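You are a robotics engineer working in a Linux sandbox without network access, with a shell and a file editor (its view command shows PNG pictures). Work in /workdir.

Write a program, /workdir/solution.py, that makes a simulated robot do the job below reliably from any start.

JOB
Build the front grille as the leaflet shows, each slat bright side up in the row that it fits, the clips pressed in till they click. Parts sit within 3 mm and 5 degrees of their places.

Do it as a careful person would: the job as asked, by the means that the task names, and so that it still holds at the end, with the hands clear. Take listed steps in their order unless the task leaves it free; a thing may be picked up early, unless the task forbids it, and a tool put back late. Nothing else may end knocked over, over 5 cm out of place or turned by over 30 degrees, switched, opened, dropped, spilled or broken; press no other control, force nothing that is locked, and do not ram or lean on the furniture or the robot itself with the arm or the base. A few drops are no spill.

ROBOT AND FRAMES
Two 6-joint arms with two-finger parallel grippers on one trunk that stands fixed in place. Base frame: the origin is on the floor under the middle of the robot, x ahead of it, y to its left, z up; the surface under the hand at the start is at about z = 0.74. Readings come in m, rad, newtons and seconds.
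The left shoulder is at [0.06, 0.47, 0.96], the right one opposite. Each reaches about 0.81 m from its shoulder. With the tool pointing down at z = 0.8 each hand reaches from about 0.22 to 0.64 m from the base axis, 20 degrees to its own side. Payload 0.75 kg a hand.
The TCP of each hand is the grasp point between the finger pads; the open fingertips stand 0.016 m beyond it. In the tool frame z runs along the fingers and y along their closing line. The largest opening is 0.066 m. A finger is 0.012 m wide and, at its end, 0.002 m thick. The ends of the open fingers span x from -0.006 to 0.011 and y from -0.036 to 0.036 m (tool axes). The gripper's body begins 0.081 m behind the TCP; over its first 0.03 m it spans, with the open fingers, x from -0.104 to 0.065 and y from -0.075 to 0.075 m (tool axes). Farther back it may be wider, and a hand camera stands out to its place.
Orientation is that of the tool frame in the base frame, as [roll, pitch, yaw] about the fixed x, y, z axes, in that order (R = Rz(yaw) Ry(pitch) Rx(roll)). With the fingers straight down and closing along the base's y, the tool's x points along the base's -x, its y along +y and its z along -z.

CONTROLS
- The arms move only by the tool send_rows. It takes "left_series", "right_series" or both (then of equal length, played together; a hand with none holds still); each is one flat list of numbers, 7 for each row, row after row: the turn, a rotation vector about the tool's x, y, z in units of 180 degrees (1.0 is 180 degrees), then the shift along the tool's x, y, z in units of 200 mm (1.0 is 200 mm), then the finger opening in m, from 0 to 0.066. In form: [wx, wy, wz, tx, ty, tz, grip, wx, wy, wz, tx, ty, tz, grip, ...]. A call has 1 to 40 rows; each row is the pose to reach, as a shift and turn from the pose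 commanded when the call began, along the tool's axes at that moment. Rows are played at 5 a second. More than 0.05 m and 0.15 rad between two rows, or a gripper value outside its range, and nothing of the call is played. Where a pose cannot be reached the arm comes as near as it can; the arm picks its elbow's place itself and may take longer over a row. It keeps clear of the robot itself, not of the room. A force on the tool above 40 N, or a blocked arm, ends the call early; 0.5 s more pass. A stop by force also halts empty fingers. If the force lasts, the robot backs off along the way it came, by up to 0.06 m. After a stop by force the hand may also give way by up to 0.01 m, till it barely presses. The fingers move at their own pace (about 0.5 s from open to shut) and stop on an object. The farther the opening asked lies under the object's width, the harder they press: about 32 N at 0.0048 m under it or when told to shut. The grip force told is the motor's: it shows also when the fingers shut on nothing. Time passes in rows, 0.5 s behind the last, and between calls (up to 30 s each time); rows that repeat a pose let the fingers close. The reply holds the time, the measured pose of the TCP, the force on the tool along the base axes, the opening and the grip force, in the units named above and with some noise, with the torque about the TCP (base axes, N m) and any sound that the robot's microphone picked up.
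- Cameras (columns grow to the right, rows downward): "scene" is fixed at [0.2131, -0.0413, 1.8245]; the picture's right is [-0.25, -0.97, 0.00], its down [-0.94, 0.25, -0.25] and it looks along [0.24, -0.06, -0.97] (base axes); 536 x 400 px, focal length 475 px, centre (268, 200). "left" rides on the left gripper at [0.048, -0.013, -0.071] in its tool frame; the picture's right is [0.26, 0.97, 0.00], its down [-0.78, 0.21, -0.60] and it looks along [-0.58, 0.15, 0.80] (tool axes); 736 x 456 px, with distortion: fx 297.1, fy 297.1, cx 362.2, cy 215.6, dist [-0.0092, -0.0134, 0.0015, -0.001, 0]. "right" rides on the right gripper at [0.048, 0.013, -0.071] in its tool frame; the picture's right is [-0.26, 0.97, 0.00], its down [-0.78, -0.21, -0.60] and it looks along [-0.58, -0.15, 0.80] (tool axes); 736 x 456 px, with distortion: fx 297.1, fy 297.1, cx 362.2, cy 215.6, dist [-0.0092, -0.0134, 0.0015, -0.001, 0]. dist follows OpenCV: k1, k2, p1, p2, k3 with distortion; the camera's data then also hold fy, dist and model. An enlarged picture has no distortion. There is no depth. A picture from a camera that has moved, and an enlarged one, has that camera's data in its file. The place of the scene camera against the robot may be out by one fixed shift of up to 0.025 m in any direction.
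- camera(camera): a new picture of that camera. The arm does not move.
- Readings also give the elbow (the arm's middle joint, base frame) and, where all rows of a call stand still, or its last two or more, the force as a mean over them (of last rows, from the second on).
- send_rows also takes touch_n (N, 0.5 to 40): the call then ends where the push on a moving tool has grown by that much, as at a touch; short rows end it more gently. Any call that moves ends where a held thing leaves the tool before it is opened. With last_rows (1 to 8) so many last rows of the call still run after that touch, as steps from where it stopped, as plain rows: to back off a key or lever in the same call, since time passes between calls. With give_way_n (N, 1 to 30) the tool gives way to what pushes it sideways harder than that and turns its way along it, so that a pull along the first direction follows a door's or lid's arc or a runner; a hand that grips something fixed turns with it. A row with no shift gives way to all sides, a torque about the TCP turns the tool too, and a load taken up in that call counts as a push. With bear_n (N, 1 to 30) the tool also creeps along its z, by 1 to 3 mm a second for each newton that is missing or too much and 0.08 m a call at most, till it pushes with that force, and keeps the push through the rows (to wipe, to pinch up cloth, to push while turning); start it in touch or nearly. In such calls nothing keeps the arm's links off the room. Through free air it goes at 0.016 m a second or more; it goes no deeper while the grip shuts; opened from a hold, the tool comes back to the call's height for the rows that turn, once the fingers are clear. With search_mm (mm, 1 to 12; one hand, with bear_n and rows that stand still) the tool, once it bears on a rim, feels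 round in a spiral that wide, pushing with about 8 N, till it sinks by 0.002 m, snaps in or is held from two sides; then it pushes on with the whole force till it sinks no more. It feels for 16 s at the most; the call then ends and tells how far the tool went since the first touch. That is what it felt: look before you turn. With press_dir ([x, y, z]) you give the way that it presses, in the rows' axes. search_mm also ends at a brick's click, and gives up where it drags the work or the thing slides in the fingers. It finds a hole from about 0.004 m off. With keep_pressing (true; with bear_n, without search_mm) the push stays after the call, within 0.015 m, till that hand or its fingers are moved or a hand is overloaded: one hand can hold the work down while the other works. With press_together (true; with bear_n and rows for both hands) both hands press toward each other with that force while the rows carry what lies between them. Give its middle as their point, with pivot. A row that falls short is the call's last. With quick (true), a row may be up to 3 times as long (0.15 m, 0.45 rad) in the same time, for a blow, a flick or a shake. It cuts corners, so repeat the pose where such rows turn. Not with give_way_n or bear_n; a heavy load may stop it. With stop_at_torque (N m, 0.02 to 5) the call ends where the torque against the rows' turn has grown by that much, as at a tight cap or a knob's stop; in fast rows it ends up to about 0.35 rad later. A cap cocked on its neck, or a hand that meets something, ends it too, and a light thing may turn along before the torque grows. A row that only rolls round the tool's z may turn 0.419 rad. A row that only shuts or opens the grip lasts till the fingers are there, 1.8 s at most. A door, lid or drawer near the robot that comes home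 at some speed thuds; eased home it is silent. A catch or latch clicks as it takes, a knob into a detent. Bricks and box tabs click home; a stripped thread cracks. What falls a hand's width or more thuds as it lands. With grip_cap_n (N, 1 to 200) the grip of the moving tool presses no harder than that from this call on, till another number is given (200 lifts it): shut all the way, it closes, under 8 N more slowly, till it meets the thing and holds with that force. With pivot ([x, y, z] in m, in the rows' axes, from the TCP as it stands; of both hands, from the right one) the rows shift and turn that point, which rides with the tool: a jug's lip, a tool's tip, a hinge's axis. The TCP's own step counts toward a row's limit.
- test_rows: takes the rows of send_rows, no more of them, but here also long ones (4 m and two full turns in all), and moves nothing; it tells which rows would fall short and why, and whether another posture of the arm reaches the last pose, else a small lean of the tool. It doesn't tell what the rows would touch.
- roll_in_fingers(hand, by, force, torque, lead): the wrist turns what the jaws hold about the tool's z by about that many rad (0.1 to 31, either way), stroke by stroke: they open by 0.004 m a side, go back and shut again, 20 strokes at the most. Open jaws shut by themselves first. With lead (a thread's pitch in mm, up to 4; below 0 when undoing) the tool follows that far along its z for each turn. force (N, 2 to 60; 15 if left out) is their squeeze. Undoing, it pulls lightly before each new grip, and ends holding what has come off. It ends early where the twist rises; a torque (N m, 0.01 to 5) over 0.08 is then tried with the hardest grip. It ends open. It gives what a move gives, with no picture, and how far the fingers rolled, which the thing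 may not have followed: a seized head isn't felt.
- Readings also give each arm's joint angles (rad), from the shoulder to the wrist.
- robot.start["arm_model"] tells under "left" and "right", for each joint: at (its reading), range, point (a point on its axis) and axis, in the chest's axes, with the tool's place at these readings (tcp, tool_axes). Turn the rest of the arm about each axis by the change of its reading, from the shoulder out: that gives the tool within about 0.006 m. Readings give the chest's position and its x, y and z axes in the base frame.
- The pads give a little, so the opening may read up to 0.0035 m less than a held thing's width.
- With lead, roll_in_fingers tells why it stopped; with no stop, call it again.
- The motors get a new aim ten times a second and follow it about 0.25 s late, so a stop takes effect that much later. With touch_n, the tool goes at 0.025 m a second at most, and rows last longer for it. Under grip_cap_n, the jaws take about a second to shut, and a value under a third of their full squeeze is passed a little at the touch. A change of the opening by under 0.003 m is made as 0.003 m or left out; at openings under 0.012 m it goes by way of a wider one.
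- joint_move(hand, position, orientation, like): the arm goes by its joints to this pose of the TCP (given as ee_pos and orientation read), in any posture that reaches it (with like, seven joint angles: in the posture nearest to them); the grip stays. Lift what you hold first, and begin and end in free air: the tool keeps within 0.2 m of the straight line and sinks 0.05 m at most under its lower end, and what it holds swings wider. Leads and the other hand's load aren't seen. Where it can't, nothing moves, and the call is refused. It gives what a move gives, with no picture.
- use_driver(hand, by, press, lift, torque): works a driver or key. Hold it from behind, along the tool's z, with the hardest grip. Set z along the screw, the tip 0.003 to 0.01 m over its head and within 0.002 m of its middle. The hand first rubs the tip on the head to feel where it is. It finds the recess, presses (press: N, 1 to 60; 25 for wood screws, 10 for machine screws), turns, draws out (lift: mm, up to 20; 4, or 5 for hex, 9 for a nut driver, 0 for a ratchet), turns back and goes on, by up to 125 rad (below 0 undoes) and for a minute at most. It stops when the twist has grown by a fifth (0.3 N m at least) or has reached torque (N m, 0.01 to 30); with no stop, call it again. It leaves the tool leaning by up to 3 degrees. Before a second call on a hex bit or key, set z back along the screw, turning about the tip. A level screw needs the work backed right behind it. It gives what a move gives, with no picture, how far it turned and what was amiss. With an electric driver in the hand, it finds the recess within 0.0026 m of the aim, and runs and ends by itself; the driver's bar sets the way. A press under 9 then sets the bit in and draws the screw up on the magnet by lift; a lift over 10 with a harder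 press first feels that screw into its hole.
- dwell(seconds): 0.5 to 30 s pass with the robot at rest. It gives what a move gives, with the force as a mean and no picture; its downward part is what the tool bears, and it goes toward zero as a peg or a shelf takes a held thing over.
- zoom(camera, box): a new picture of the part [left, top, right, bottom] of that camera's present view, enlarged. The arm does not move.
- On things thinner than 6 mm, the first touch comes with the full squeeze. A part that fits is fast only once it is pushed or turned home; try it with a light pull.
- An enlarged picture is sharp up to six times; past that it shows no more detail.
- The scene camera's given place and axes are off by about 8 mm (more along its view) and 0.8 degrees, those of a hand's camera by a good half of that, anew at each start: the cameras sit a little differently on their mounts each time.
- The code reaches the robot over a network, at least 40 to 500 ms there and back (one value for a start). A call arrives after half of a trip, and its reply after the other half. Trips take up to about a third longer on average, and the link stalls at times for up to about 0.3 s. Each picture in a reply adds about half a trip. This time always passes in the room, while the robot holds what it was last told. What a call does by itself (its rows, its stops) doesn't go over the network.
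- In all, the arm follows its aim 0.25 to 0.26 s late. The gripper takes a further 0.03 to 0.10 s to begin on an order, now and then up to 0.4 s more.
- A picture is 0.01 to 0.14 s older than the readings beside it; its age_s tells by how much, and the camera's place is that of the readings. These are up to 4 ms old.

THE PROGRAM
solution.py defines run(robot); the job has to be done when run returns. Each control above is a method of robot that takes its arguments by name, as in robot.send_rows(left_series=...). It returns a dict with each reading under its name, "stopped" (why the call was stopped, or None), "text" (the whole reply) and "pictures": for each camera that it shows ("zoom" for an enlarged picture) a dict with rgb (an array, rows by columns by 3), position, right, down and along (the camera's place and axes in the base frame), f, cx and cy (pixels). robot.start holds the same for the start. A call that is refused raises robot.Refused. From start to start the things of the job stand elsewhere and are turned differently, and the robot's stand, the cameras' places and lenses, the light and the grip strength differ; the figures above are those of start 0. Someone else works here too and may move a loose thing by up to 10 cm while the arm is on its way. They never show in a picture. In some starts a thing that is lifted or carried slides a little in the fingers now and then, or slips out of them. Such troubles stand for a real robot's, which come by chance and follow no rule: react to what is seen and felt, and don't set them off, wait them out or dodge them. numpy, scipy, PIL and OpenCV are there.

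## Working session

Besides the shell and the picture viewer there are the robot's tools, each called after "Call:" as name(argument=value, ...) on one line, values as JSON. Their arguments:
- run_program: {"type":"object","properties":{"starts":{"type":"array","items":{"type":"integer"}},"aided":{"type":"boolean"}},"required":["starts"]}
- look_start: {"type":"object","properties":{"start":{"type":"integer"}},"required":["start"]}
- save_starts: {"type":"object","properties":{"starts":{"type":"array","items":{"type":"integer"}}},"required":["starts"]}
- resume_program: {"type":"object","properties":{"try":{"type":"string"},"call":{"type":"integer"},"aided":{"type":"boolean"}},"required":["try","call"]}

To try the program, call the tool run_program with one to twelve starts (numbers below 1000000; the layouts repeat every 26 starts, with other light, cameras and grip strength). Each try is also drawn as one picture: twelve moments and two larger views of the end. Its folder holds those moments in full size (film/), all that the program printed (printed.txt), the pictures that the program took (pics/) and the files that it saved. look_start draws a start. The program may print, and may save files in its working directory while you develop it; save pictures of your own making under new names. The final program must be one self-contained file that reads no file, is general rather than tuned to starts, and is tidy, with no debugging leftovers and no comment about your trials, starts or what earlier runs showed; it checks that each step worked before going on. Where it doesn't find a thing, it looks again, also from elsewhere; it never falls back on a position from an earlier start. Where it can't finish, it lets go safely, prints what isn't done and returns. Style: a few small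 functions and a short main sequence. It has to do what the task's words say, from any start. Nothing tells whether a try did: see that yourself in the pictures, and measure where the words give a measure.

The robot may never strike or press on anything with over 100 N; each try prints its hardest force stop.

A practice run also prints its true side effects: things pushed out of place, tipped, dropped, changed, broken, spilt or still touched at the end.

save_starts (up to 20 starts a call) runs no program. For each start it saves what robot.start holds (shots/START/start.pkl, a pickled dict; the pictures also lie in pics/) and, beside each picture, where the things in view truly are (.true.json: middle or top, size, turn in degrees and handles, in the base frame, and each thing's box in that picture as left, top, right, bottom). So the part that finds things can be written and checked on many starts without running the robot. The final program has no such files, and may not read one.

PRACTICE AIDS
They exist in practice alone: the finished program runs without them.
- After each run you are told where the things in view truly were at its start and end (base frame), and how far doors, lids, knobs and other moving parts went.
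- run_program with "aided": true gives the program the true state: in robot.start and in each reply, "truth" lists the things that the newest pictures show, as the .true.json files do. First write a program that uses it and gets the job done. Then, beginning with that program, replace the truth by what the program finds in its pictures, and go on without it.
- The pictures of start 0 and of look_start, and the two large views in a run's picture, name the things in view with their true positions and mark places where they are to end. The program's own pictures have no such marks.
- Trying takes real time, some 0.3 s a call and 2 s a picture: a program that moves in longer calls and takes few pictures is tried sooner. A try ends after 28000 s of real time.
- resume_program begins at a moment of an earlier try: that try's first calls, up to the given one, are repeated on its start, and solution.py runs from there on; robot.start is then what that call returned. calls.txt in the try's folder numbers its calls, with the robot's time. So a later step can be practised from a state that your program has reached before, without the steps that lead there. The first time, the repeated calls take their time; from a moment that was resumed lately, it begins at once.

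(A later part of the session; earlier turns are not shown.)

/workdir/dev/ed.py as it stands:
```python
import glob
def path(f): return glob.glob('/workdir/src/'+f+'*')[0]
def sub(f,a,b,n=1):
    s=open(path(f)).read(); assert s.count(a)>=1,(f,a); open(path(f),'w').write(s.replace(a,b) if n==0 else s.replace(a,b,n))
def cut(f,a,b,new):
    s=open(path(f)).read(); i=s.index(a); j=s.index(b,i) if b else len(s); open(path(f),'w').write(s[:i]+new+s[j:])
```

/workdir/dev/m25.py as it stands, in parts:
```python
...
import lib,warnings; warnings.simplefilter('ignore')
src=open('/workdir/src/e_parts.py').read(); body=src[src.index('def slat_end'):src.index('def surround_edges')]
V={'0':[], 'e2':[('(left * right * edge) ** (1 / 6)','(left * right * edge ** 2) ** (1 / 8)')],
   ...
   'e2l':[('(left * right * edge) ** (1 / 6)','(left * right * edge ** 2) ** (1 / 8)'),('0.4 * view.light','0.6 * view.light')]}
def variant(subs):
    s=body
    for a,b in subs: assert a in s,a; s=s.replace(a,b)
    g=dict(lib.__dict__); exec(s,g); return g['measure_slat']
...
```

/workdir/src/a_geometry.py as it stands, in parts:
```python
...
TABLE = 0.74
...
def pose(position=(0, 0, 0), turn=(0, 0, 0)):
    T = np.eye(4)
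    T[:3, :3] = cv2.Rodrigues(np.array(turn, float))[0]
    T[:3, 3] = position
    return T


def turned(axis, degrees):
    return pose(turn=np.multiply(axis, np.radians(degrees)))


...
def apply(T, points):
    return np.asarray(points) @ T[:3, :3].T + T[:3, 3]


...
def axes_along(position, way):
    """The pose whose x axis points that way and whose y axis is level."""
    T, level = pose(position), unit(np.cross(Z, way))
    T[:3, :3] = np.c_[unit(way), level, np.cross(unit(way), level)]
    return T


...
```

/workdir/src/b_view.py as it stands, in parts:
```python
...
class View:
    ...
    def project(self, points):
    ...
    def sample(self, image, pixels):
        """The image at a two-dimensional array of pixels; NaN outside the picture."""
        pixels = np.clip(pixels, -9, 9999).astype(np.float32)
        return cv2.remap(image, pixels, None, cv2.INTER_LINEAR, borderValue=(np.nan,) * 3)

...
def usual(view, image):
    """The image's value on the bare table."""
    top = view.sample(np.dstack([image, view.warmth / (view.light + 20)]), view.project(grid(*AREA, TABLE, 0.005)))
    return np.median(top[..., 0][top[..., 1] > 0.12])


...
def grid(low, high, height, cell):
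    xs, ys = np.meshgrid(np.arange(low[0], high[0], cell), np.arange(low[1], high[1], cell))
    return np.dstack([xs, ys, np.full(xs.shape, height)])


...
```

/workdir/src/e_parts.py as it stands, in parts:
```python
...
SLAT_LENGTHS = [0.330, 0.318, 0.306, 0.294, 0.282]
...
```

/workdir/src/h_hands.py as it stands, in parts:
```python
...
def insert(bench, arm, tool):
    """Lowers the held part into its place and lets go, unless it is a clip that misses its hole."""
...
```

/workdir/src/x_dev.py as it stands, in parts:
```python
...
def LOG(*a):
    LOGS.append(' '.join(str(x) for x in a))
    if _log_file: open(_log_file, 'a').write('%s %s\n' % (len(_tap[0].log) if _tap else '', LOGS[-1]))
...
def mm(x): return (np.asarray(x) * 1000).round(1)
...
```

```bash
cd /workdir/dev; python3 - <<'E'
import sys; sys.path.insert(0,'.')
from ed import *
cut('e_','def slat_end','def surround_edges','''def end_choices(views, T, width):
    """For each height, where the top of a bar along T's x axis may end, and how well that stands out in the views."""
    def mean(x, y, long, wide):
        blurred = cv2.blur(colour, (round(long / cell) | 1, round(wide / cell) | 1))
        return np.roll(blurred, (-round(y / cell), -round(x / cell)), (0, 1))

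    cell = 0.0004
    for height in np.arange(-0.018, 0.0201, 0.001):
        spots, scores = apply(T, grid([0.1, -0.018], [0.2, 0.018], height, cell)), []
        for view in views:
            colour = view.sample(view.colour, view.project(spots))
            hidden, colour = np.isnan(colour[..., 0]), np.nan_to_num(colour)
            inside = mean(-0.007, 0, 0.01, width - 0.001)
            left, right = (norm(inside - mean(-0.007, side * (width / 2 + 0.0012), 0.01, 0.002), axis=2) for side in (1, -1))
            edge = norm(mean(-0.0008, 0, 0.0012, width - 0.002) - mean(0.0008, 0, 0.0012, width - 0.002), axis=2)
            scores.append(np.where(cv2.dilate(np.uint8(hidden), np.ones((5, 9))), -9, (left * right * edge ** 2) ** (1 / 8)))
        total, spots = np.mean(scores, axis=0)[26:-26, 32:-8], spots[26:-26, 32:-8]
        yield total.max(), spots.reshape(-1, 3)[total.argmax()]


def bar_ends(views, T, width):
    """The scores and places of both ends of the bar's top; in doubt, the bar lies level."""
    pairs = itertools.product(*(end_choices(views, T @ turned(Z, way), width) for way in (180, 0)))
    (a, start), (b, end) = max(pairs, key=lambda pair: pair[0][0] + pair[1][0] - 12 * abs(pair[0][1] - pair[1][1])[2])
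    return np.array([a, b]), start, end


def measure_slat(views, T):
    """The pose and the nominal length of the slat whose top is near T; None if the views show none."""
    def shine(across):
        line = apply(T, np.outer(np.linspace(-0.1, 0.1, 20), X) + across * Y)
        return np.nanmedian([view.sample(view.light, view.project(line)[None]) / usual(view, view.light) for view in views])

    for view in views:
        view.colour = np.dstack([0.4 * view.light, view.warmth])
    (scores, start, end), wide = bar_ends(views, T, 0.01), bar_ends(views, T, 0.016)
    T, roll, depth = axes_along((start + end) / 2, end - start), 0, 0.007
    LOG('shine', round(shine(0), 2), np.round([*scores, *wide[0]], 1))
    if shine(0) < 0.4:
        roll, depth = 180, 0.008
        if wide[0].sum() > scores.sum() - 0.5:
            scores, start, end = wide
            T, depth = axes_along((start + end) / 2, end - start), 0.005
            roll = 90 * np.sign(shine(-0.006) - shine(0.006))
    misses = np.abs(np.array(SLAT_LENGTHS) - 0.003 - norm(end - start))
    LOG('slat', mm(norm(end - start)), roll, mm(T[2, 3] - TABLE), mm(T[2, 0]))
    if misses.min() < 0.005 and scores.min() > 3.3:
        return T @ pose(-depth * Z) @ turned(X, roll), SLAT_LENGTHS[misses.argmin()]


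''')
s=open('m25.py').read()
i=s.index("V={"); j=s.index('def variant')
s=s[:i]+"V={'0':[('- 12 *','- 0 *')],'12':[],'25':[('- 12 *','- 25 *')],'old':[('(left * right * edge ** 2) ** (1 / 8)','(left * right * edge) ** (1 / 6)'),('- 12 *','- 0 *')]}\n"+s[j:]
open('m25.py','w').write(s.replace("def slat_end","def end_choices"))
E
(python3 m25.py "[(44,135),(44,107),(37,48),(37,43),(37,37),(37,39)]" > ../tmp/a.txt & python3 m25.py "[(44,129),(44,145),(43,135),(37,51),(37,29),(37,41)]" > ../tmp/b.txt; wait); cat ../tmp/a.txt ../tmp/b.txt | awk -F'|' '{split($1,a," "); split($2,b," "); split($3,c," "); split($4,d," "); m=0; if((a[5]-b[1])^2>9||(a[5]-c[1])^2>9||(a[5]-d[1])^2>9||a[6]!=0||d[2]!=0||a[8]^2>400||$0~/[0-9]- |[0-9]-$/) print}' ; cat ../tmp/a.txt ../tmp/b.txt | wc -l
```

```text
44 135 228 seat 350.9 90.0 29.5 2.9 2.9- | 350.0 -90.0 29.0 0.0 2.9- | 350.0 -90.0 29.0 0.0 2.9- | 336.7 -90.0 32.5 62.4 2.9-
37 43 283 find 292.4 -90.0 11.5 3.4 5.7 | 292.4 -90.0 11.5 3.4 5.7 | 292.8 -90.0 11.0 0.0 5.7 | 292.4 -90.0 11.5 3.4 5.9
37 37 149 seat 326.9 0 32.0 73.4 5.0 | 326.4 0 32.5 70.5 5.0 | 326.3 0 32.5 64.4 5.0 | 326.2 0 32.5 76.6 5.2
37 37 312 seat 306.0 0 29.5 -49.0 4.8 | 305.5 0 30.0 -45.8 4.8 | 305.4 0 30.0 -39.3 4.8 | 306.0 0 29.5 -49.0 5.0
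37 39 184 seat 312.3 0 35.5 -67.2 5.3 | 315.1 0 31.5 -41.3 5.2 | 315.8 0 31.0 -38.0 5.1 | 312.3 0 35.5 -67.2 5.4
44 129 101 find 300.1 0 31.5 30.0 5.3 | 304.8 0 26.0 0.0 5.3 | 304.8 0 26.0 0.0 5.3 | 304.0 0 26.5 -3.3 5.5
44 145 100 find 294.3 0 20.0 -47.6 4.8 | 294.3 0 20.0 -47.6 4.8 | 294.3 0 20.0 -47.6 4.8 | 294.3 0 20.0 -47.6 5.0
44 145 293 find 303.4 0 11.5 -36.3 3.7 | 299.7 0 14.0 -20.0 3.7 | 299.3 0 14.5 -10.0 3.7 | 303.8 0 11.5 -36.2 4.0
44 145 314 find 290.2 0 24.0 -41.3 4.8 | 290.2 0 24.0 -41.3 4.8 | 290.6 0 23.5 -37.9 4.8 | 291.1 0 23.5 -44.7 4.9
43 135 317 find 262.6 0 14.5 -3.8 3.9- | 262.2 0 15.0 0.0 3.9- | 262.2 0 15.0 0.0 3.9- | 288.8 0 15.0 0.0 4.1
43 135 349 find 368.8 0 14.0 0.0 4.1- | 368.8 0 14.0 0.0 4.1- | 368.8 0 14.0 0.0 4.1- | 368.0 0 14.5 -2.7 4.2-
43 135 357 seat 338.0 -90.0 29.5 -3.0 2.8- | 338.4 -90.0 29.0 0.0 2.8- | 338.4 -90.0 29.0 0.0 2.8- | 324.0 -90.0 34.5 83.3 2.9-
43 135 502 find 284.9 0 23.5 -24.6 4.6- | 281.2 0 25.5 -3.6 4.6 | 281.2 0 25.5 -3.6 4.6 | 280.8 0 26.0 -7.1 4.8
37 29 342 seat 312.8 -90.0 31.0 0.0 2.9- | 312.8 -90.0 31.0 0.0 2.9- | 312.8 -90.0 31.0 0.0 2.9- | 285.6 90.0 21.5 -10.5 2.8-
37 29 373 seat 316.4 -90.0 28.0 0.0 2.8- | 316.4 -90.0 28.0 0.0 2.8- | 316.4 -90.0 28.0 0.0 2.8- | 303.5 90.0 33.5 82.4 2.8-
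37 41 136 seat 332.8 0 18.0 -6.0 4.6- | 333.2 0 17.5 -3.0 4.6- | 332.4 0 18.0 0.0 4.6- | 333.6 0 17.0 -6.0 4.8-
37 41 159 find 293.1 0 21.0 -47.8 4.6 | 292.7 0 21.5 -44.4 4.6 | 291.9 0 22.0 -41.1 4.6 | 292.3 0 22.0 -47.9 4.8
37 41 180 find 290.7 0 23.5 -44.7 5.1 | 290.7 0 23.5 -44.7 5.1 | 291.0 0 23.0 -34.4 5.1 | 290.3 0 24.0 -48.2 5.3
37 41 205 find 311.6 0 14.0 0.0 4.4 | 311.6 0 14.0 0.0 4.4 | 311.6 0 14.0 0.0 4.4 | 340.5 0 14.0 0.0 4.4-
37 41 219 find 236.8 0 14.0 0.0 4.9- | 236.8 0 14.0 0.0 4.9- | 236.8 0 14.0 0.0 4.9- | 237.2 0 14.0 0.0 4.8-
37 41 228 seat 340.0 0 12.0 -5.9 4.5- | 340.0 0 12.0 -5.9 4.5- | 340.0 0 12.0 -5.9 4.5- | 340.0 0 12.0 -5.9 4.7-
37 41 251 find 292.3 0 22.0 -47.9 4.4 | 292.3 0 22.0 -47.9 4.4 | 292.3 0 22.0 -41.1 4.4 | 292.3 0 22.0 -47.9 4.6
37 41 272 find 292.3 0 22.0 -41.1 5.1 | 292.3 0 22.0 -41.1 5.1 | 291.8 0 22.0 -34.3 5.1 | 291.9 0 22.5 -44.5 5.3
37 41 297 find 311.6 0 14.5 3.2 4.3 | 312.0 0 14.0 0.0 4.3 | 312.0 0 14.0 0.0 4.3 | 340.5 0 14.0 0.0 4.3-
37 41 311 find 236.8 0 14.0 0.0 4.7- | 236.8 0 14.0 0.0 4.7- | 236.8 0 14.0 0.0 4.7- | 237.6 0 14.0 0.0 4.7-
37 41 320 seat 336.8 0 14.5 -8.9 4.5- | 336.8 0 14.5 -8.9 4.5- | 335.6 0 15.5 -3.0 4.5- | 336.8 0 14.5 -8.9 4.7-
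37 41 343 find 294.0 0 20.5 -51.0 4.6 | 293.2 0 21.0 -47.8 4.6 | 293.1 0 21.0 -40.9 4.6 | 294.0 0 20.5 -51.0 4.8
37 41 364 find 293.9 0 21.0 -40.8 5.0 | 293.9 0 21.0 -40.8 5.0 | 293.4 0 21.0 -34.1 4.9 | 293.9 0 21.0 -40.8 5.2
37 41 389 find 341.3 0 13.5 2.9 4.1- | 341.7 0 13.0 0.0 4.1- | 341.7 0 13.0 0.0 4.1- | 341.3 0 13.5 2.9 4.3-
37 41 403 find 236.4 0 14.5 -4.2 4.5- | 236.8 0 14.0 0.0 4.5- | 236.8 0 14.0 0.0 4.5- | 237.2 0 14.0 0.0 4.5-
37 41 412 seat 334.8 0 16.5 -9.0 4.7- | 334.4 0 16.5 -3.0 4.7- | 334.4 0 16.5 -3.0 4.7- | 335.2 0 16.0 -6.0 5.0-
37 41 435 find 294.0 0 20.5 -51.0 4.3 | 293.5 0 21.0 -47.7 4.3 | 293.5 0 21.0 -40.9 4.3 | 294.0 0 20.5 -51.0 4.5
37 41 456 find 292.7 0 22.0 -41.0 4.8 | 292.2 0 22.0 -34.2 4.8 | 292.2 0 22.0 -34.2 4.8 | 292.7 0 22.0 -41.0 5.0
37 41 481 find 309.6 0 15.5 -3.2 4.4- | 309.6 0 15.5 -3.2 4.4- | 310.4 0 15.0 0.0 4.4 | 338.9 0 15.5 -3.0 4.4-
37 41 495 find 236.4 0 14.5 -4.2 4.7- | 236.4 0 14.5 -4.2 4.7- | 236.8 0 14.0 0.0 4.7- | 237.2 0 14.5 -4.2 4.7-
37 41 504 seat 336.4 0 15.0 -5.9 4.6- | 337.2 0 14.5 -3.0 4.6- | 337.6 0 14.0 0.0 4.6- | 336.4 0 15.0 -5.9 4.8-
37 41 527 find 294.3 0 20.0 -47.6 4.6 | 293.5 0 20.5 -44.3 4.6 | 294.3 0 20.0 -40.8 4.6 | 294.3 0 20.0 -47.6 4.8
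37 41 548 find 292.7 0 21.5 -44.4 4.9 | 293.5 0 21.0 -40.9 4.9 | 293.4 0 21.0 -34.1 4.9 | 292.7 0 21.5 -44.4 5.1
37 41 573 find 310.4 0 15.0 0.0 4.3 | 310.4 0 15.0 0.0 4.3 | 310.4 0 15.0 0.0 4.3 | 339.3 0 15.0 0.0 4.3-
37 41 587 find 235.6 0 15.0 0.0 4.7- | 235.6 0 15.0 0.0 4.7- | 235.6 0 15.0 0.0 4.7- | 236.4 0 15.0 0.0 4.7-
37 41 596 seat 337.2 0 14.5 -8.9 4.7- | 337.2 0 14.5 -8.9 4.7- | 336.0 0 15.5 -3.0 4.6- | 337.2 0 14.5 -8.9 4.9-
220
```

```bash
cd /workdir; ls; cat mk.sh; wc src/*.py; ls runs | tail -20
```

```text
dev
mk.sh
old
pics
runs
shots
solution.py
src
start0
tmp
#!/bin/bash
cd /workdir/src; cat [a-w]_*.py x_dev.py x_$1.py > ../solution.py; python3 -c "import ast;ast.parse(open('../solution.py').read())"
   127    496   3909 src/a_geometry.py
   176   1049   8317 src/b_view.py
   190   1176   9075 src/c_arm.py
   173    973   7915 src/d_calibrate.py
   201   1444  11243 src/e_parts.py
   222   1424  11979 src/f_bench.py
   144   1032   7665 src/g_plan.py
   174    916   8085 src/h_hands.py
   214   1165   9342 src/i_job.py
    16     51    538 src/x_clips.py
    32    221   1895 src/x_dev.py
     8     30    292 src/x_full.py
    12    126   1029 src/x_hand.py
    17    135   1187 src/x_jam.py
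    15     79    725 src/x_look.py
    50    286   2922 src/x_noise.py
    24    270   1727 src/x_rep.py
    21    113   1097 src/x_res.py
     4     15    193 src/x_scene.py
     8     34    386 src/x_side.py
    52    431   3842 src/x_slat.py
    69    698   5833 src/x_sur.py
    34    314   2520 src/x_survey.py
    14     88    802 src/x_wig.py
  1997  12566 102518 total
037_start48
037_start49
037_start51
041_start124
041_start129
042_start107
042_start109
042_start111
042_start112
042_start135
042_start140
042_start145
042_start151
042_start154
043_start129
043_start135
044_start107
044_start129
044_start135
044_start145
```

```bash
cd /workdir; cat src/a_geometry.py src/b_view.py src/c_arm.py src/d_calibrate.py
```

```text
"""Builds the front grille: five slats, the surround and four push clips.

The arms calibrate themselves on the frame's honeycomb. Parts are found with the scene
camera, measured with the hand cameras, and looked at again after every step.
Poses are 4x4 matrices; lengths are in metres.
"""
import collections
import contextlib
import copy
import functools
import heapq
import itertools

import cv2
import numpy as np
from numpy.linalg import inv, norm
from scipy.optimize import least_squares
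from scipy.spatial import ConvexHull, cKDTree
from scipy.spatial.transform import Rotation

TABLE = 0.74
X, Y, Z = np.eye(3)


class Trouble(Exception):
    """A step did not go as planned."""


# ---------------------------------------------------------------- geometry

def pose(position=(0, 0, 0), turn=(0, 0, 0)):
    T = np.eye(4)
    T[:3, :3] = cv2.Rodrigues(np.array(turn, float))[0]
    T[:3, 3] = position
    return T


def turned(axis, degrees):
    return pose(turn=np.multiply(axis, np.radians(degrees)))


def turn_of(T):
    return cv2.Rodrigues(np.ascontiguousarray(T[:3, :3]))[0].ravel()


def apply(T, points):
    return np.asarray(points) @ T[:3, :3].T + T[:3, 3]


def stepped(T, step):
    """T shifted by step[:3] and turned about its own origin by step[3:], in world axes."""
    return pose(T[:3, 3] + step[:3], step[3:]) @ pose(-T[:3, 3]) @ T


def step_to(A, B):
    return np.r_[B[:3, 3] - A[:3, 3], turn_of(B @ inv(A))]


def raised(T, height):
    return pose(height * Z) @ T


def unit(vector):
    return vector / norm(vector, axis=-1, keepdims=True)


def axes_along(position, way):
    """The pose whose x axis points that way and whose y axis is level."""
    T, level = pose(position), unit(np.cross(Z, way))
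    T[:3, :3] = np.c_[unit(way), level, np.cross(unit(way), level)]
    return T


def yaw_of(T):
    return np.arctan2(T[1, 0], T[0, 0])


def prism(corners, low, high):
    return np.array([[x, y, z] for z in (low, high) for x, y in corners])


def rectangle(half_x, half_y):
    return np.array([[1, 1], [-1, 1], [-1, -1], [1, -1]]) * [half_x, half_y]


def box(low, high):
    return np.array(list(itertools.product(*zip(low, high))), float)


def circle(radius, count=16):
    angles = np.arange(count) * 2 * np.pi / count
    return radius * np.c_[np.cos(angles), np.sin(angles)]


def along(starts, ends, spacing):
    """Evenly spaced points on segments, and each point's direction."""
    points, ways = [], []
    for a, b in zip(starts, ends):
        count = max(1, round(norm(b - a) / spacing))
        points.append(a + np.outer((np.arange(count) + 0.5) / count, b - a))
        ways.append(np.tile(unit(b - a), (count, 1)))
    return np.vstack(points), np.vstack(ways)


class Body:
    """Convex solids, each given by its corners."""

    def __init__(self, solids):
        self.solids = solids
        hulls = [ConvexHull(corners) for corners in solids]
        self.planes = [np.unique(hull.equations.round(7), axis=0) for hull in hulls]
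        edges = [hull.points[sorted(pair)] for hull in hulls for face in hull.simplices
                 for pair in itertools.combinations(face, 2)]
        points = [np.linspace(a, b, 2 + min(20, int(norm(b - a) / 0.006))) for a, b in edges]
        self.points = np.unique(np.vstack(points).round(6), axis=0)
        self.middle = (self.points.min(axis=0) + self.points.max(axis=0)) / 2
        self.radius = norm(self.points - self.middle, axis=1).max()

    def distance(self, points):
        return min((planes[:, :3] @ points.T + planes[:, 3:]).max(axis=0).min() for planes in self.planes)


def gap(a, A, b, B):
    """How far the body a at the pose A is from b at B; below zero where they overlap."""
    T = inv(B) @ A
    apart = norm(apply(T, a.middle) - b.middle) - a.radius - b.radius
    return apart if apart > 0.03 else min(b.distance(apply(T, a.points)), a.distance(apply(inv(T), b.points)))
# ---------------------------------------------------------------- pictures

AREA = np.array([[0.2, -0.8], [0.8, 0.8]])


def camera_pose(picture):
    u, _, v = np.linalg.svd(np.c_[picture["right"], picture["down"], picture["along"]])
    T = pose(picture["position"])
    T[:3, :3] = u @ v
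    return T


class View:
    """A picture with the corrected pose of its camera."""

    def __init__(self, picture, T):
        self.T, self.f = T, picture["f"]
        self.centre = np.array([picture["cx"], picture["cy"]]) - 0.5
        self.dist = picture.get("dist", np.zeros(5))
        self.rgb = cv2.GaussianBlur(picture["rgb"].astype(np.float32), (0, 0), 0.6)
        self.light = self.rgb.mean(axis=2)
        self.warmth = self.rgb[..., 0] - self.rgb[..., 2]

    def project(self, points):
        x, y, z = np.moveaxis(apply(inv(self.T), points), -1, 0)
        z = np.maximum(z, 1e-6)
        x, y = x / z, y / z
        k1, k2, p1, p2, _ = self.dist
        r2 = np.minimum(x * x + y * y, 3)
        k = 1 + k1 * r2 + k2 * r2 * r2
        bent = [x * k + 2 * p1 * x * y + p2 * (r2 + 2 * x * x),
                y * k + 2 * p2 * x * y + p1 * (r2 + 2 * y * y)]
        return np.stack(bent, axis=-1) * self.f + self.centre

    def sample(self, image, pixels):
        """The image at a two-dimensional array of pixels; NaN outside the picture."""
        pixels = np.clip(pixels, -9, 9999).astype(np.float32)
        return cv2.remap(image, pixels, None, cv2.INTER_LINEAR, borderValue=(np.nan,) * 3)

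    def without(self, T, solids, margin, keep=False):
        """A copy in which convex solids at T are blanked out, but for the pixels to keep."""
        mask = np.zeros(self.light.shape, np.uint8)
        for corners in solids:
            points = apply(T, along(*silhouette(self, T, [corners]), 0.002)[0])
            pixels = self.project(points[apply(inv(self.T), points)[:, 2] > 0.004])
            if len(pixels):
                cv2.fillConvexPoly(mask, cv2.convexHull(np.int32(pixels)), 1)
        mask = cv2.dilate(mask, np.ones((2 * margin + 1,) * 2)) > keep
        view = copy.copy(self)
        view.rgb = np.where(mask[..., None], np.float32(np.nan), self.rgb)
        view.light, view.warmth = view.rgb.mean(axis=2), view.rgb[..., 0] - view.rgb[..., 2]
        return view


def changes(view, earlier):
    """The pixels in which two pictures of a fixed camera differ."""
    ratio = cv2.GaussianBlur(np.log((view.light + 15) / (earlier.light + 15)), (0, 0), 1.5)
    return cv2.dilate(np.uint8(abs(ratio - np.median(ratio)) > 0.2), np.ones((3, 3)))


def usual(view, image):
    """The image's value on the bare table."""
    top = view.sample(np.dstack([image, view.warmth / (view.light + 20)]), view.project(grid(*AREA, TABLE, 0.005)))
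    return np.median(top[..., 0][top[..., 1] > 0.12])


def greyness(view):
    """One on metal, paper and black plastic; zero on the table."""
    return np.nan_to_num(np.clip(1.5 - 2 * view.warmth / usual(view, view.warmth), 0, 1))


def blackness(view):
    return np.clip(2.5 - 4 * view.rgb[..., 0] / usual(view, view.rgb[..., 0]), 0, 1)


def yellowness(view):
    return np.nan_to_num(view.warmth / (view.rgb[..., 0] + 20))


def narrow(view, image, width):
    """The image without the things in it that are wider than width."""
    radius = int(width / 2 * view.f / (view.T[2, 3] - TABLE) * abs(view.T[2, 2]))
    return cv2.morphologyEx(image, cv2.MORPH_TOPHAT, np.ones((2 * radius + 1,) * 2))


def grid(low, high, height, cell):
    xs, ys = np.meshgrid(np.arange(low[0], high[0], cell), np.arange(low[1], high[1], cell))
    return np.dstack([xs, ys, np.full(xs.shape, height)])


def silhouette(view, T, solids):
    """The outlines of convex solids as segments that have the outside on their left."""
    starts, ends = [], []
    for corners in solids:
        seen = apply(inv(view.T) @ T, corners)
        flat = (seen[:, :2] / np.maximum(seen[:, 2:], 0.005)).astype(np.float32)
        hull = cv2.convexHull(flat, returnPoints=False).ravel()
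        starts += list(corners[hull])
        ends += list(corners[np.roll(hull, -1)])
    return starts, ends


def find_edges(view, image, points, ways, reach):
    """Where the image rises most steeply outward, near each point of an outline."""
    pixels = view.project(points)
    ahead = unit(view.project(points + 1e-4 * ways) - pixels + 1e-9)
    outward = ahead[:, ::-1] * [1, -1]
    offsets = np.arange(-reach - 1, reach + 1.1, 0.5)
    lines = pixels[:, None] + offsets[:, None] * outward[:, None]
    profile = sum(view.sample(image, lines + k * ahead[:, None]) for k in (-1, 0, 1)) / 3
    rise = np.nan_to_num(profile[:, 4:] - profile[:, :-4])
    peak = np.clip(rise.argmax(axis=1), 1, rise.shape[1] - 2)
    before, best, after = (rise[np.arange(len(peak)), peak + k] for k in (-1, 0, 1))
    fine = np.clip(0.25 * (after - before) / np.maximum(2 * best - before - after, 1e-6), -0.5, 0.5)
    return pixels + (offsets[peak + 2] + fine)[:, None] * outward, outward, best


def fit_outline(T, views, outline, image_of, spread, reaches, spacing=0.004):
    """Refines the pose T until outline(view, T) lies on the edges in the pictures.

    spread is the uncertainty of T in its own axes. Returns the pose and the share of the
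    visible outline that is borne out.
    """
    step, spread = np.zeros(6), np.asarray(spread, float) + 1e-9
    images = [image_of(view) for view in views]

    def at(step):
        return T @ pose(step[:3] * spread[:3], step[3:] * spread[3:])

    def misses(step):
        return np.concatenate([((view.project(apply(at(step), points)) - found) * outward).sum(axis=1)
                               for view, points, found, outward in matches])

    for reach in reaches:
        matches, visible, now = [], 0, at(step)
        for view, image in zip(views, images):
            points, ways = along(*outline(view, now), spacing)
            seen = np.isfinite(view.sample(image, view.project(apply(now, points))[None])[0])
            found, outward, rise = find_edges(view, image, apply(now, points), ways @ now[:3, :3].T, reach)
            good = seen & (rise > max(4, 0.35 * np.percentile(rise, 90)))
            matches.append((view, points[good], found[good], outward[good]))
            visible += seen.sum()
        step = least_squares(lambda s: np.r_[misses(s), s], step, loss="cauchy",
                             f_scale=max(0.7, reach / 5)).x
    return at(step), (np.abs(misses(step)) < 1.2).sum() / max(visible, 12)


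def shows(view, T, solids):
    """Whether the view leaves little doubt against grey solids being at T."""
    cores = [apply(T, (corners + corners.mean(axis=0)) / 2) for corners in solids]
    tops = np.vstack([core[core[:, 2] > core[:, 2].mean()] for core in cores])
    grey = view.sample(greyness(view) + 0 * view.light, view.project(tops)[None])
    return (grey < 0.5).sum() <= 0.3 * np.isfinite(grey).sum()


def best_matches(view, image, area, height, cell, polygons, yaws, margin):
    """The flat poses at which a shape stands out from its surroundings, with scores, best first."""
    def stamp(canvas, T, corner):
        corners = [np.int32(16 * (p @ T[:2, :2].T + T[:2, 3] - corner) / cell) for p in polygons]
        for polygon in corners:
            cv2.fillPoly(canvas, [polygon], 1, shift=4)
        return canvas, cv2.dilate(canvas, np.ones((2 * round(margin / cell) + 1,) * 2))

    top = np.nan_to_num(view.sample(image, view.project(grid(*area, height, cell))))
    radius = int((max(norm(p, axis=1).max() for p in polygons) + margin) / cell) + 2
    best, best_yaw = np.full(top.shape, -1.0), np.zeros(top.shape)
    for yaw in yaws:
        shape, wider = stamp(np.zeros((2 * radius + 1,) * 2, np.uint8), turned(Z, yaw), -radius * cell)
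        kernel = shape / shape.sum() - (wider - shape) / (wider - shape).sum()
        score = cv2.filter2D(top, -1, kernel, borderType=cv2.BORDER_CONSTANT)
        best_yaw[score > best], best = yaw, np.maximum(best, score)
    while True:
        row, column = np.unravel_index(best.argmax(), best.shape)
        T = pose([*(area[0] + cell * np.array([column, row])), height]) @ turned(Z, best_yaw[row, column])
        yield best[row, column], T
        best[stamp(np.zeros(top.shape, np.uint8), T, area[0])[1] > 0] = best[row, column] = -1
# ---------------------------------------------------------------- arms

UPPER_ARM, FOREARM, HAND = np.array([0.05955, 0, 0.3]), 0.3, 0.199744
LOW = np.array([-2.0, -1.7, 0.5, -2.9, 0.25, -2.95])
HIGH = np.array([2.0, 1.2, 2.3, 2.9, 1.9, 2.95])
LEEWAY = np.array([0.1, 0.015, 0.25, 0.08, 0.1, 0.06])
DOWN = turned(Y, 180)
OPEN, SHUT = 0.066, 0.003
FINGER = np.array([[15.7, -1.5, 8.3, 2.2], [-10, -10.7, 13.5, 13.3],
                   [-30, -18, 22, 24], [-74, -33, 34, 31]]) / 1000
FINGER_SIDE = np.array([[-1.5, 15.7], [8.3, 15.7], [17.3, -30], [7.8, -30], [2.1, -1.6], [-8.4, -30], [-18.9, -30]]) / 1000


def finger_solids(width):
    """Each finger as convex pieces between its cross-sections (z, x from, x to, thickness)."""
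    rings = [[[x, width / 2 + y, z] for x in (near, far) for y in (0, thick)] for z, near, far, thick in FINGER]
    return [np.array(a + b) * [1, side, 1] for a, b in zip(rings, rings[1:]) for side in (1, -1)]


def forward(shoulder, q):
    T = pose(shoulder, q[0] * Z) @ pose(turn=q[1] * Y) @ pose(UPPER_ARM, (q[2] - np.pi / 2) * Y)
    T = T @ pose(FOREARM * X, q[3] * X) @ pose(turn=q[4] * Y) @ pose(turn=q[5] * X)
    return T @ pose(HAND * X, np.pi / 2 * Y)


def inverse(shoulder, T):
    """Joint angles with the elbow up and the wrist bent down; None if out of reach."""
    x, y, z = T[:3, 3] - HAND * T[:3, 2] - shoulder
    upper, span, kink = norm(UPPER_ARM), norm([x, y, z]), np.arctan2(UPPER_ARM[0], UPPER_ARM[2])
    if not 0.1 < span < upper + FOREARM - 1e-5:
        return None
    lift = np.arccos((upper ** 2 + span ** 2 - FOREARM ** 2) / (2 * upper * span))
    bend = np.arccos((upper ** 2 + FOREARM ** 2 - span ** 2) / (2 * upper * FOREARM))
    q = [np.arctan2(y, x), np.arctan2(np.hypot(x, y), z) - lift - kink, np.pi - bend + kink]
    M = pose(turn=(np.pi / 2 - q[1] - q[2]) * Y) @ pose(turn=-q[0] * Z) @ T
    wrist = [np.arctan2(M[1, 2], -M[2, 2]), np.arccos(M[0, 2]), np.arctan2(M[0, 1], -M[0, 0])]
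    return np.array(q + wrist)


class Arm:
    """One arm. Poses are true ones; joint angles are those that the motors read."""

    def __init__(self, robot, side):
        self.robot, self.side = robot, side
        self.shoulder = np.array([0.06, 0.47 if side == "left" else -0.47, 0.96])
        self.base, self.offsets, self.tip = np.eye(4), np.zeros(6), np.eye(4)
        self.clicks = 0
        self.take(robot.start)
        self.given_mount = inv(self.read) @ camera_pose(robot.start["pictures"][side])
        self.mount = self.given_mount
        self.grip, self.load, self.grasp = OPEN, None, None
        self.way, self.error = np.zeros(6), np.zeros(6)
        self.parked = np.array([1.5 * np.sign(self.shoulder[1]), 0.3, 1.2, 0, 1.5, 0])
        self.aim, self.goal, self.lost = None, self.q, True

    def take(self, reply):
        self.reply = reply
        turn = Rotation.from_euler("xyz", reply[self.side + "_orientation"]).as_rotvec()
        self.read = pose(reply[self.side + "_ee_pos"], turn)
        self.q = inverse(self.shoulder, self.read)
        self.width = reply[self.side + "_grip_width"]
        self.clicks += "snap" in str(reply.get("heard"))

    def tool(self, q=None):
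        return self.base @ forward(self.shoulder, (self.q if q is None else q) + self.offsets) @ self.tip

    def solve(self, T, leeway=0):
        q = inverse(self.shoulder, inv(self.base) @ T @ inv(self.tip))
        if q is None:
            return None
        q = q - self.offsets
        return q if (q > LOW - leeway).all() and (q < HIGH + leeway).all() else None

    def command(self, q):
        """The pose to command so that sag and friction leave the joints at q."""
        reach = norm((forward(self.shoulder, q)[:3, 3] - self.shoulder)[:2])
        sag = np.array([0, 0.038, 0.019, 0, 0.004, 0]) * reach
        friction = np.array([0.005, 0.026 * reach, 0.007, 0.002, 0.003, 0.004])
        return forward(self.shoulder, q - sag + friction * self.way - self.error)

    def jump(self, q):
        """Goes to q by the joints, which also makes the commanded pose known."""
        self.way, self.error = np.zeros(6), np.zeros(6)
        aim, mirror = self.command(q), -1 if self.side == "left" else 1
        self.take(self.robot.joint_move(
            hand=self.side, position=aim[:3, 3].tolist(),
            orientation=Rotation.from_matrix(aim[:3, :3]).as_euler("xyz").tolist(),
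            like=(np.insert(q, 2, 0) * [mirror, 1, 1, 1, mirror, 1, mirror]).tolist()))
        self.aim, self.goal, self.lost = aim, q, False

    def send(self, aims, **options):
        """Plays commanded poses; tells whether all of them were played."""
        rows, last = [], self.aim
        for aim in aims:
            step = step_to(last, aim)
            count = int(max(norm(step[:3]) / 0.048, norm(step[3:]) / 0.145)) + 1
            rows += [stepped(last, step * (k + 1) / count) for k in range(count)]
            last = aim
        for first in range(0, len(rows), 40):
            moves = [inv(self.aim) @ row for row in rows[first:first + 40]]
            series = [[*turn_of(move) / np.pi, *move[:3, 3] / 0.2, self.grip] for move in moves]
            self.take(self.robot.send_rows(**{self.side + "_series": np.ravel(series).tolist()},
                                           **options))
            self.aim = self.aim @ moves[-1]
            if self.reply["stopped"]:
                self.aim, self.goal, self.lost = self.read, self.q, True
                return False
        return True

    def follow(self, path, rest=None, **options):
        aims = []
        for q in path:
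            self.way = np.clip(self.way + (q - self.goal) / 0.002, -1, 1)
            self.goal = q
            aims.append(self.command(q))
        if rest is not None:
            aims.append(aims[-1])
            self.way = rest
        return self.send(aims + [self.command(self.goal)], **options)

    def swing(self, a, b, pace=0.04):
        """Rows of joint angles from a to b that start and end gently."""
        probes = [self.tool(a + (b - a) * t) for t in np.linspace(0, 1, 9)]
        steps = np.array([step_to(A, B) for A, B in zip(probes, probes[1:])])
        size = np.maximum(norm(steps[:, :3], axis=1), 0.3 * norm(steps[:, 3:], axis=1)).max()
        count = int(8 * size / pace) + 1
        shares = np.cumsum([0.5] + [1] * (count - 1) + [0.5]) / count
        return [a + (b - a) * share for share in shares]

    def line(self, B, pace):
        """Rows of joint angles for a straight move."""
        A = self.tool(self.goal)
        step = step_to(A, B)
        count = int(max(norm(step[:3]), 0.2 * norm(step[3:])) / pace) + 1
        path = [self.solve(stepped(A, step * (k + 1) / count), LEEWAY) for k in range(count)]
        if any(q is None for q in path):
            raise Trouble("a straight move is out of reach")
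        return path

    def slide(self, T, pace=0.006):
        return self.follow(self.line(T, pace))

    def settle(self, T, onward):
        """Comes to rest at T with each joint's friction taken up toward the pose onward; tells whether it got there."""
        q, beyond = self.solve(T, LEEWAY), self.solve(onward, LEEWAY)
        if q is None or beyond is None:
            raise Trouble("a pose is out of reach")
        run_up = np.sign(beyond - q) * [0.010, 0.016, 0.012, 0.012, 0.012, 0.016]
        for count in (1, 2, 3):
            if not self.follow([q - run_up * share for share in (1, 1, 0.7, 0.4, 0.15, 0)], np.clip((beyond - q) / 0.008, -1, 1)):
                return False
            self.error = self.error + (self.q - q) / count
        LOG('settle', mm(step_to(self.tool(), T)))
        return True

    def close_in(self, target, way):
        """Comes to target() by a smooth move along way, anew if it ends a little off; returns how far off it is."""
        shift = np.zeros(3)
        for count in range(4):
            start = pose(shift - way) @ target()
            if not (self.slide(start) and self.settle(start, pose(way) @ start) and self.slide(pose(shift) @ target(), 0.005)):
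                return np.inf
            miss = step_to(self.tool(), target())[:3]
            weighed = norm(miss @ target()[:3, :3] * [1, 0.5, 1])
            LOG('miss', mm(miss), mm(weighed))
            if not 0.0017 + 0.0005 * count < weighed < 0.008:
                break
            shift += np.clip(0.6 * miss, -0.0015, 0.0015)
        return weighed

    def rest(self):
        self.send([self.aim] * 2)

    def set_grip(self, width, **options):
        self.grip = width
        return self.send([self.aim] * 2, **options)

    def look(self, window=None):
        if window is None:
            picture = self.robot.camera(camera=self.side)["pictures"][self.side]
        else:
            picture = self.robot.zoom(camera=self.side, box=list(window))["pictures"]["zoom"]
        view = View(picture, self.tool() @ self.mount)
        view.q, view.width = self.q, self.width
        return view

    def unfingered(self, view):
        return view.without(view.T @ inv(self.mount), finger_solids(view.width), 5)


# ---------------------------------------------------------------- calibration

FRAME_OUTLINE = np.array([[191.5, 99.5], [-191.5, 99.5], [-148, -99.5], [148, -99.5]]) / 1000
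FRAME_HEIGHT, FLOOR = 0.029, 0.004
CELL = np.array([0.009715, 0.00865])
FIRST_CELL = -CELL / [2, 3]
GAZE = pose(turn=-0.26 * Y)


def frame_edges(view, T):
    return silhouette(view, T, [prism(FRAME_OUTLINE, 0, FRAME_HEIGHT)])


def nearest_cell(points):
    """The honeycomb's lattice vectors nearest to the given ones."""
    row = np.round(points[..., 1] / CELL[1])
    column = np.round(points[..., 0] / CELL[0] - row / 2) + row / 2
    return np.stack([column, row], axis=-1) * CELL


def find_cells(view, frame, threshold):
    """The middles of the honeycomb's cells in the frame's axes, as the view's pose has them."""
    pixel, half, corner = 0.0005, 12, np.array([-0.2, -0.12])
    patch = grid([-half * pixel] * 2, [(half + 0.5) * pixel] * 2, 0, pixel)[..., :2]
    sides = np.abs((patch - nearest_cell(patch)) @ circle(1, 6).T).max(axis=2)
    cell = cv2.GaussianBlur(np.float32(np.clip((sides - 0.0039) / pixel, 0, 1)), (0, 0), 1.2)
    floor = view.sample(np.log(view.light + 8), view.project(apply(frame, grid(corner, -corner, FLOOR, pixel))))
    score = cv2.matchTemplate(cv2.GaussianBlur(np.nan_to_num(floor), (0, 0), 0.7), cell, cv2.TM_CCOEFF_NORMED)
    peaks = (score == cv2.dilate(score, np.ones((11, 11)))) & (score > threshold) & (score < 0.999)
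    v, u = np.array(np.nonzero(peaks[1:-1, 1:-1])) + 1
    before, after = np.c_[score[v, u - 1], score[v - 1, u]], np.c_[score[v, u + 1], score[v + 1, u]]
    fine = 0.5 * (after - before) / (2 * score[v, u, None] - before - after + 1e-9)
    return corner + (np.c_[u, v] + fine + half) * pixel


def link_cells(cells):
    """The largest patch of neighbouring cells, and where each lies in an exact lattice."""
    steps = nearest_cell(circle(CELL[0], 6))
    gaps, neighbours = cKDTree(cells).query(cells[:, None] + steps)
    best, left = {}, set(range(len(cells)))
    while len(left) > len(best):
        queue = [left.pop()]
        patch = {queue[0]: np.zeros(2)}
        for i in queue:
            for step, gap, j in zip(steps, gaps[i], neighbours[i]):
                if gap < 0.0022 and j in left:
                    left.remove(j)
                    queue.append(j)
                    patch[j] = patch[i] + step
        best = max(best, patch, key=len)
    seen, exact = cells[list(best)], np.array(list(best.values()))
    return seen, exact + nearest_cell((seen - exact).mean(axis=0) - FIRST_CELL) + FIRST_CELL


def aim_by_honeycomb(view, frame):
    """Corrects the view's pose, up to whole cells; tells whether that worked."""
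    def on_floor(cells):
        return apply(frame, np.insert(cells, 2, FLOOR, axis=1))

    def misses(step):
        view.T = stepped(start, step)
        return (view.project(on_floor(exact)) - pixels).ravel()

    for threshold in (0.45, 0.65, 0.7):
        cells = find_cells(view, frame, threshold)
        if len(cells) < 50:
            return False
        seen, exact = link_cells(cells)
        start, pixels = view.T, view.project(on_floor(seen))
        step = least_squares(misses, np.zeros(6), loss="soft_l1", f_scale=0.3, x_scale=0.01).x
        miss = np.median(np.abs(misses(step)))
    return len(seen) >= 50 and miss < 0.15


def fit_arm(arm, views, level_weight):
    """Fits the joint offsets, the base and the camera's mount to the measured camera poses."""
    spread = np.r_[[0.1] * 6, 0.03, 0.03, 0.01, 0.02, 0.02, 0.04, [0.02] * 6]
    weights = np.r_[level_weight, level_weight, 1, 0.25, 0.25, 0.25] / 0.0002

    def misses(x):
        offsets, base, step = (x * spread).reshape(3, 6)
        arm.offsets, arm.mount = offsets, stepped(arm.given_mount, step)
        arm.base = stepped(pose(arm.shoulder), base) @ pose(-arm.shoulder)
        return np.array([step_to(arm.tool(view.q) @ arm.mount, view.T) * weights for view in views])

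    x = least_squares(lambda x: np.r_[misses(x).ravel(), x], np.zeros(18), loss="soft_l1", f_scale=2).x
    return np.abs(misses(x)).max(axis=1)


def finger_edges(view, _):
    """The straight edges of both fingertips that the hand's camera sees against the table."""
    corners = np.array([[7.5, 0, 15.7], [-1.5, 0, 15.7], [-17.8, 4.5, -30], [13.5, 13.25, -10], [8.3, 2.1, 15.7]])
    a = corners / 1000 + (view.width / 2 - 0.0001) * Y
    b = a * [1, -1, 1]
    return [*a[[1, 2, 4]], *b[[0, 1, 3]]], [*a[[0, 1, 3]], *b[[1, 2, 4]]]


def viewpoints(arm, frame, count, rng):
    """Well spread arm postures from which the hand's camera sees the honeycomb."""
    postures = []
    for _ in range(1500):
        tilt, spin = rng.uniform(-0.65, 0.65, 2), rng.uniform(-np.pi, np.pi)
        middle = apply(frame, [rng.uniform(-0.05, 0.05), 0, 0])
        gaze = pose(middle, [*tilt, 0]) @ pose(rng.uniform(0.2, 0.28) * Z, spin * Z) @ DOWN
        T = gaze @ inv(GAZE) @ pose(-arm.mount[:3, 3])
        q = arm.solve(T)
        if q is not None and norm(tilt) < 0.65 and abs(q[5]) < 2.4 and 0.29 < T[0, 3] < 0.55 and T[2, 3] > TABLE + 0.11:
            postures.append(q)
    if len(postures) < count:
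        raise Trouble(f"the {arm.side} hand cannot look at the frame")
    postures = np.array(postures)
    scaled = postures / postures.std(axis=0)
    chosen = [0]
    while len(chosen) < count:
        chosen.append(cKDTree(scaled[chosen]).query(scaled)[0].argmax())
    return sorted(postures[chosen], key=lambda q: q[5])


def count_cells(arm, views, frame):
    """Shifts the views by whole cells till they agree with each other and with the frame's outline."""
    def contrast(shift):
        T, total = pose(frame[:3, :2] @ shift) @ frame, 0
        for view, (points, ways) in zip(views, outlines):
            rise = find_edges(view, view.light, apply(T, points), ways @ T[:3, :3].T, 1)[2]
            total += np.clip(rise - 15, 0, 25).sum()
        return total

    misses = [step_to(view.T, arm.tool(view.q) @ arm.mount)[:3] @ frame[:3, :2] for view in views]
    for view, miss in zip(views, misses):
        view.T = pose(frame[:3, :2] @ nearest_cell(miss - misses[0] + nearest_cell(misses[0]))) @ view.T
    outlines = [along(*frame_edges(view, frame), 0.01) for view in views]
    shifts = np.unique(nearest_cell(grid([-0.06] * 2, [0.06] * 2, 0, 0.004)).reshape(-1, 2), axis=0)
    shift = max(shifts, key=contrast)
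    for view in views:
        view.T = pose(-frame[:3, :2] @ shift) @ view.T


def watch_honeycomb(bench, arm, frame):
    """Views of the honeycomb from many postures, each with its camera's pose worked out."""
    views = []
    for q in viewpoints(arm, frame, 11, np.random.default_rng(0)):
        bench.travel(arm, q)
        arm.rest()
        view = arm.look()
        if aim_by_honeycomb(view, frame):
            views.append(view)
    return views


def calibrate(arm, views, frame):
    """Makes the true pose of the arm's camera known against the frame."""
    fit_arm(arm, views, 0)
    views = [arm.unfingered(view) for view in views]
    count_cells(arm, views, frame)
    misses = fit_arm(arm, views, 1)
    LOG('calibrated', arm.side, len(views), misses.round(1))
    return np.median(misses) < 4


def find_fingers(bench, arm):
    """Makes the fingers' true place known against the hand's camera."""
    spot = pose([0.42, 1.3 * arm.shoulder[1], TABLE + 0.14]) @ DOWN
    bench.travel(arm, arm.solve(spot))
    views = []
    for width in (0.04, OPEN):
        arm.set_grip(width)
        views.append(arm.look((184, 90, 552, 318)))
        views[-1].T = arm.mount
    fingers, share = fit_outline(np.eye(4), views, finger_edges, lambda view: view.light,
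                                 [0.001] * 3 + [0.004, 0.004, 0.05], (20, 8, 3, 3), 0.001)
    LOG('fingers', round(share, 2), mm(step_to(np.eye(4), fingers)))
    if share > 0.5:
        arm.tip, arm.mount = fingers, inv(fingers) @ arm.mount
```

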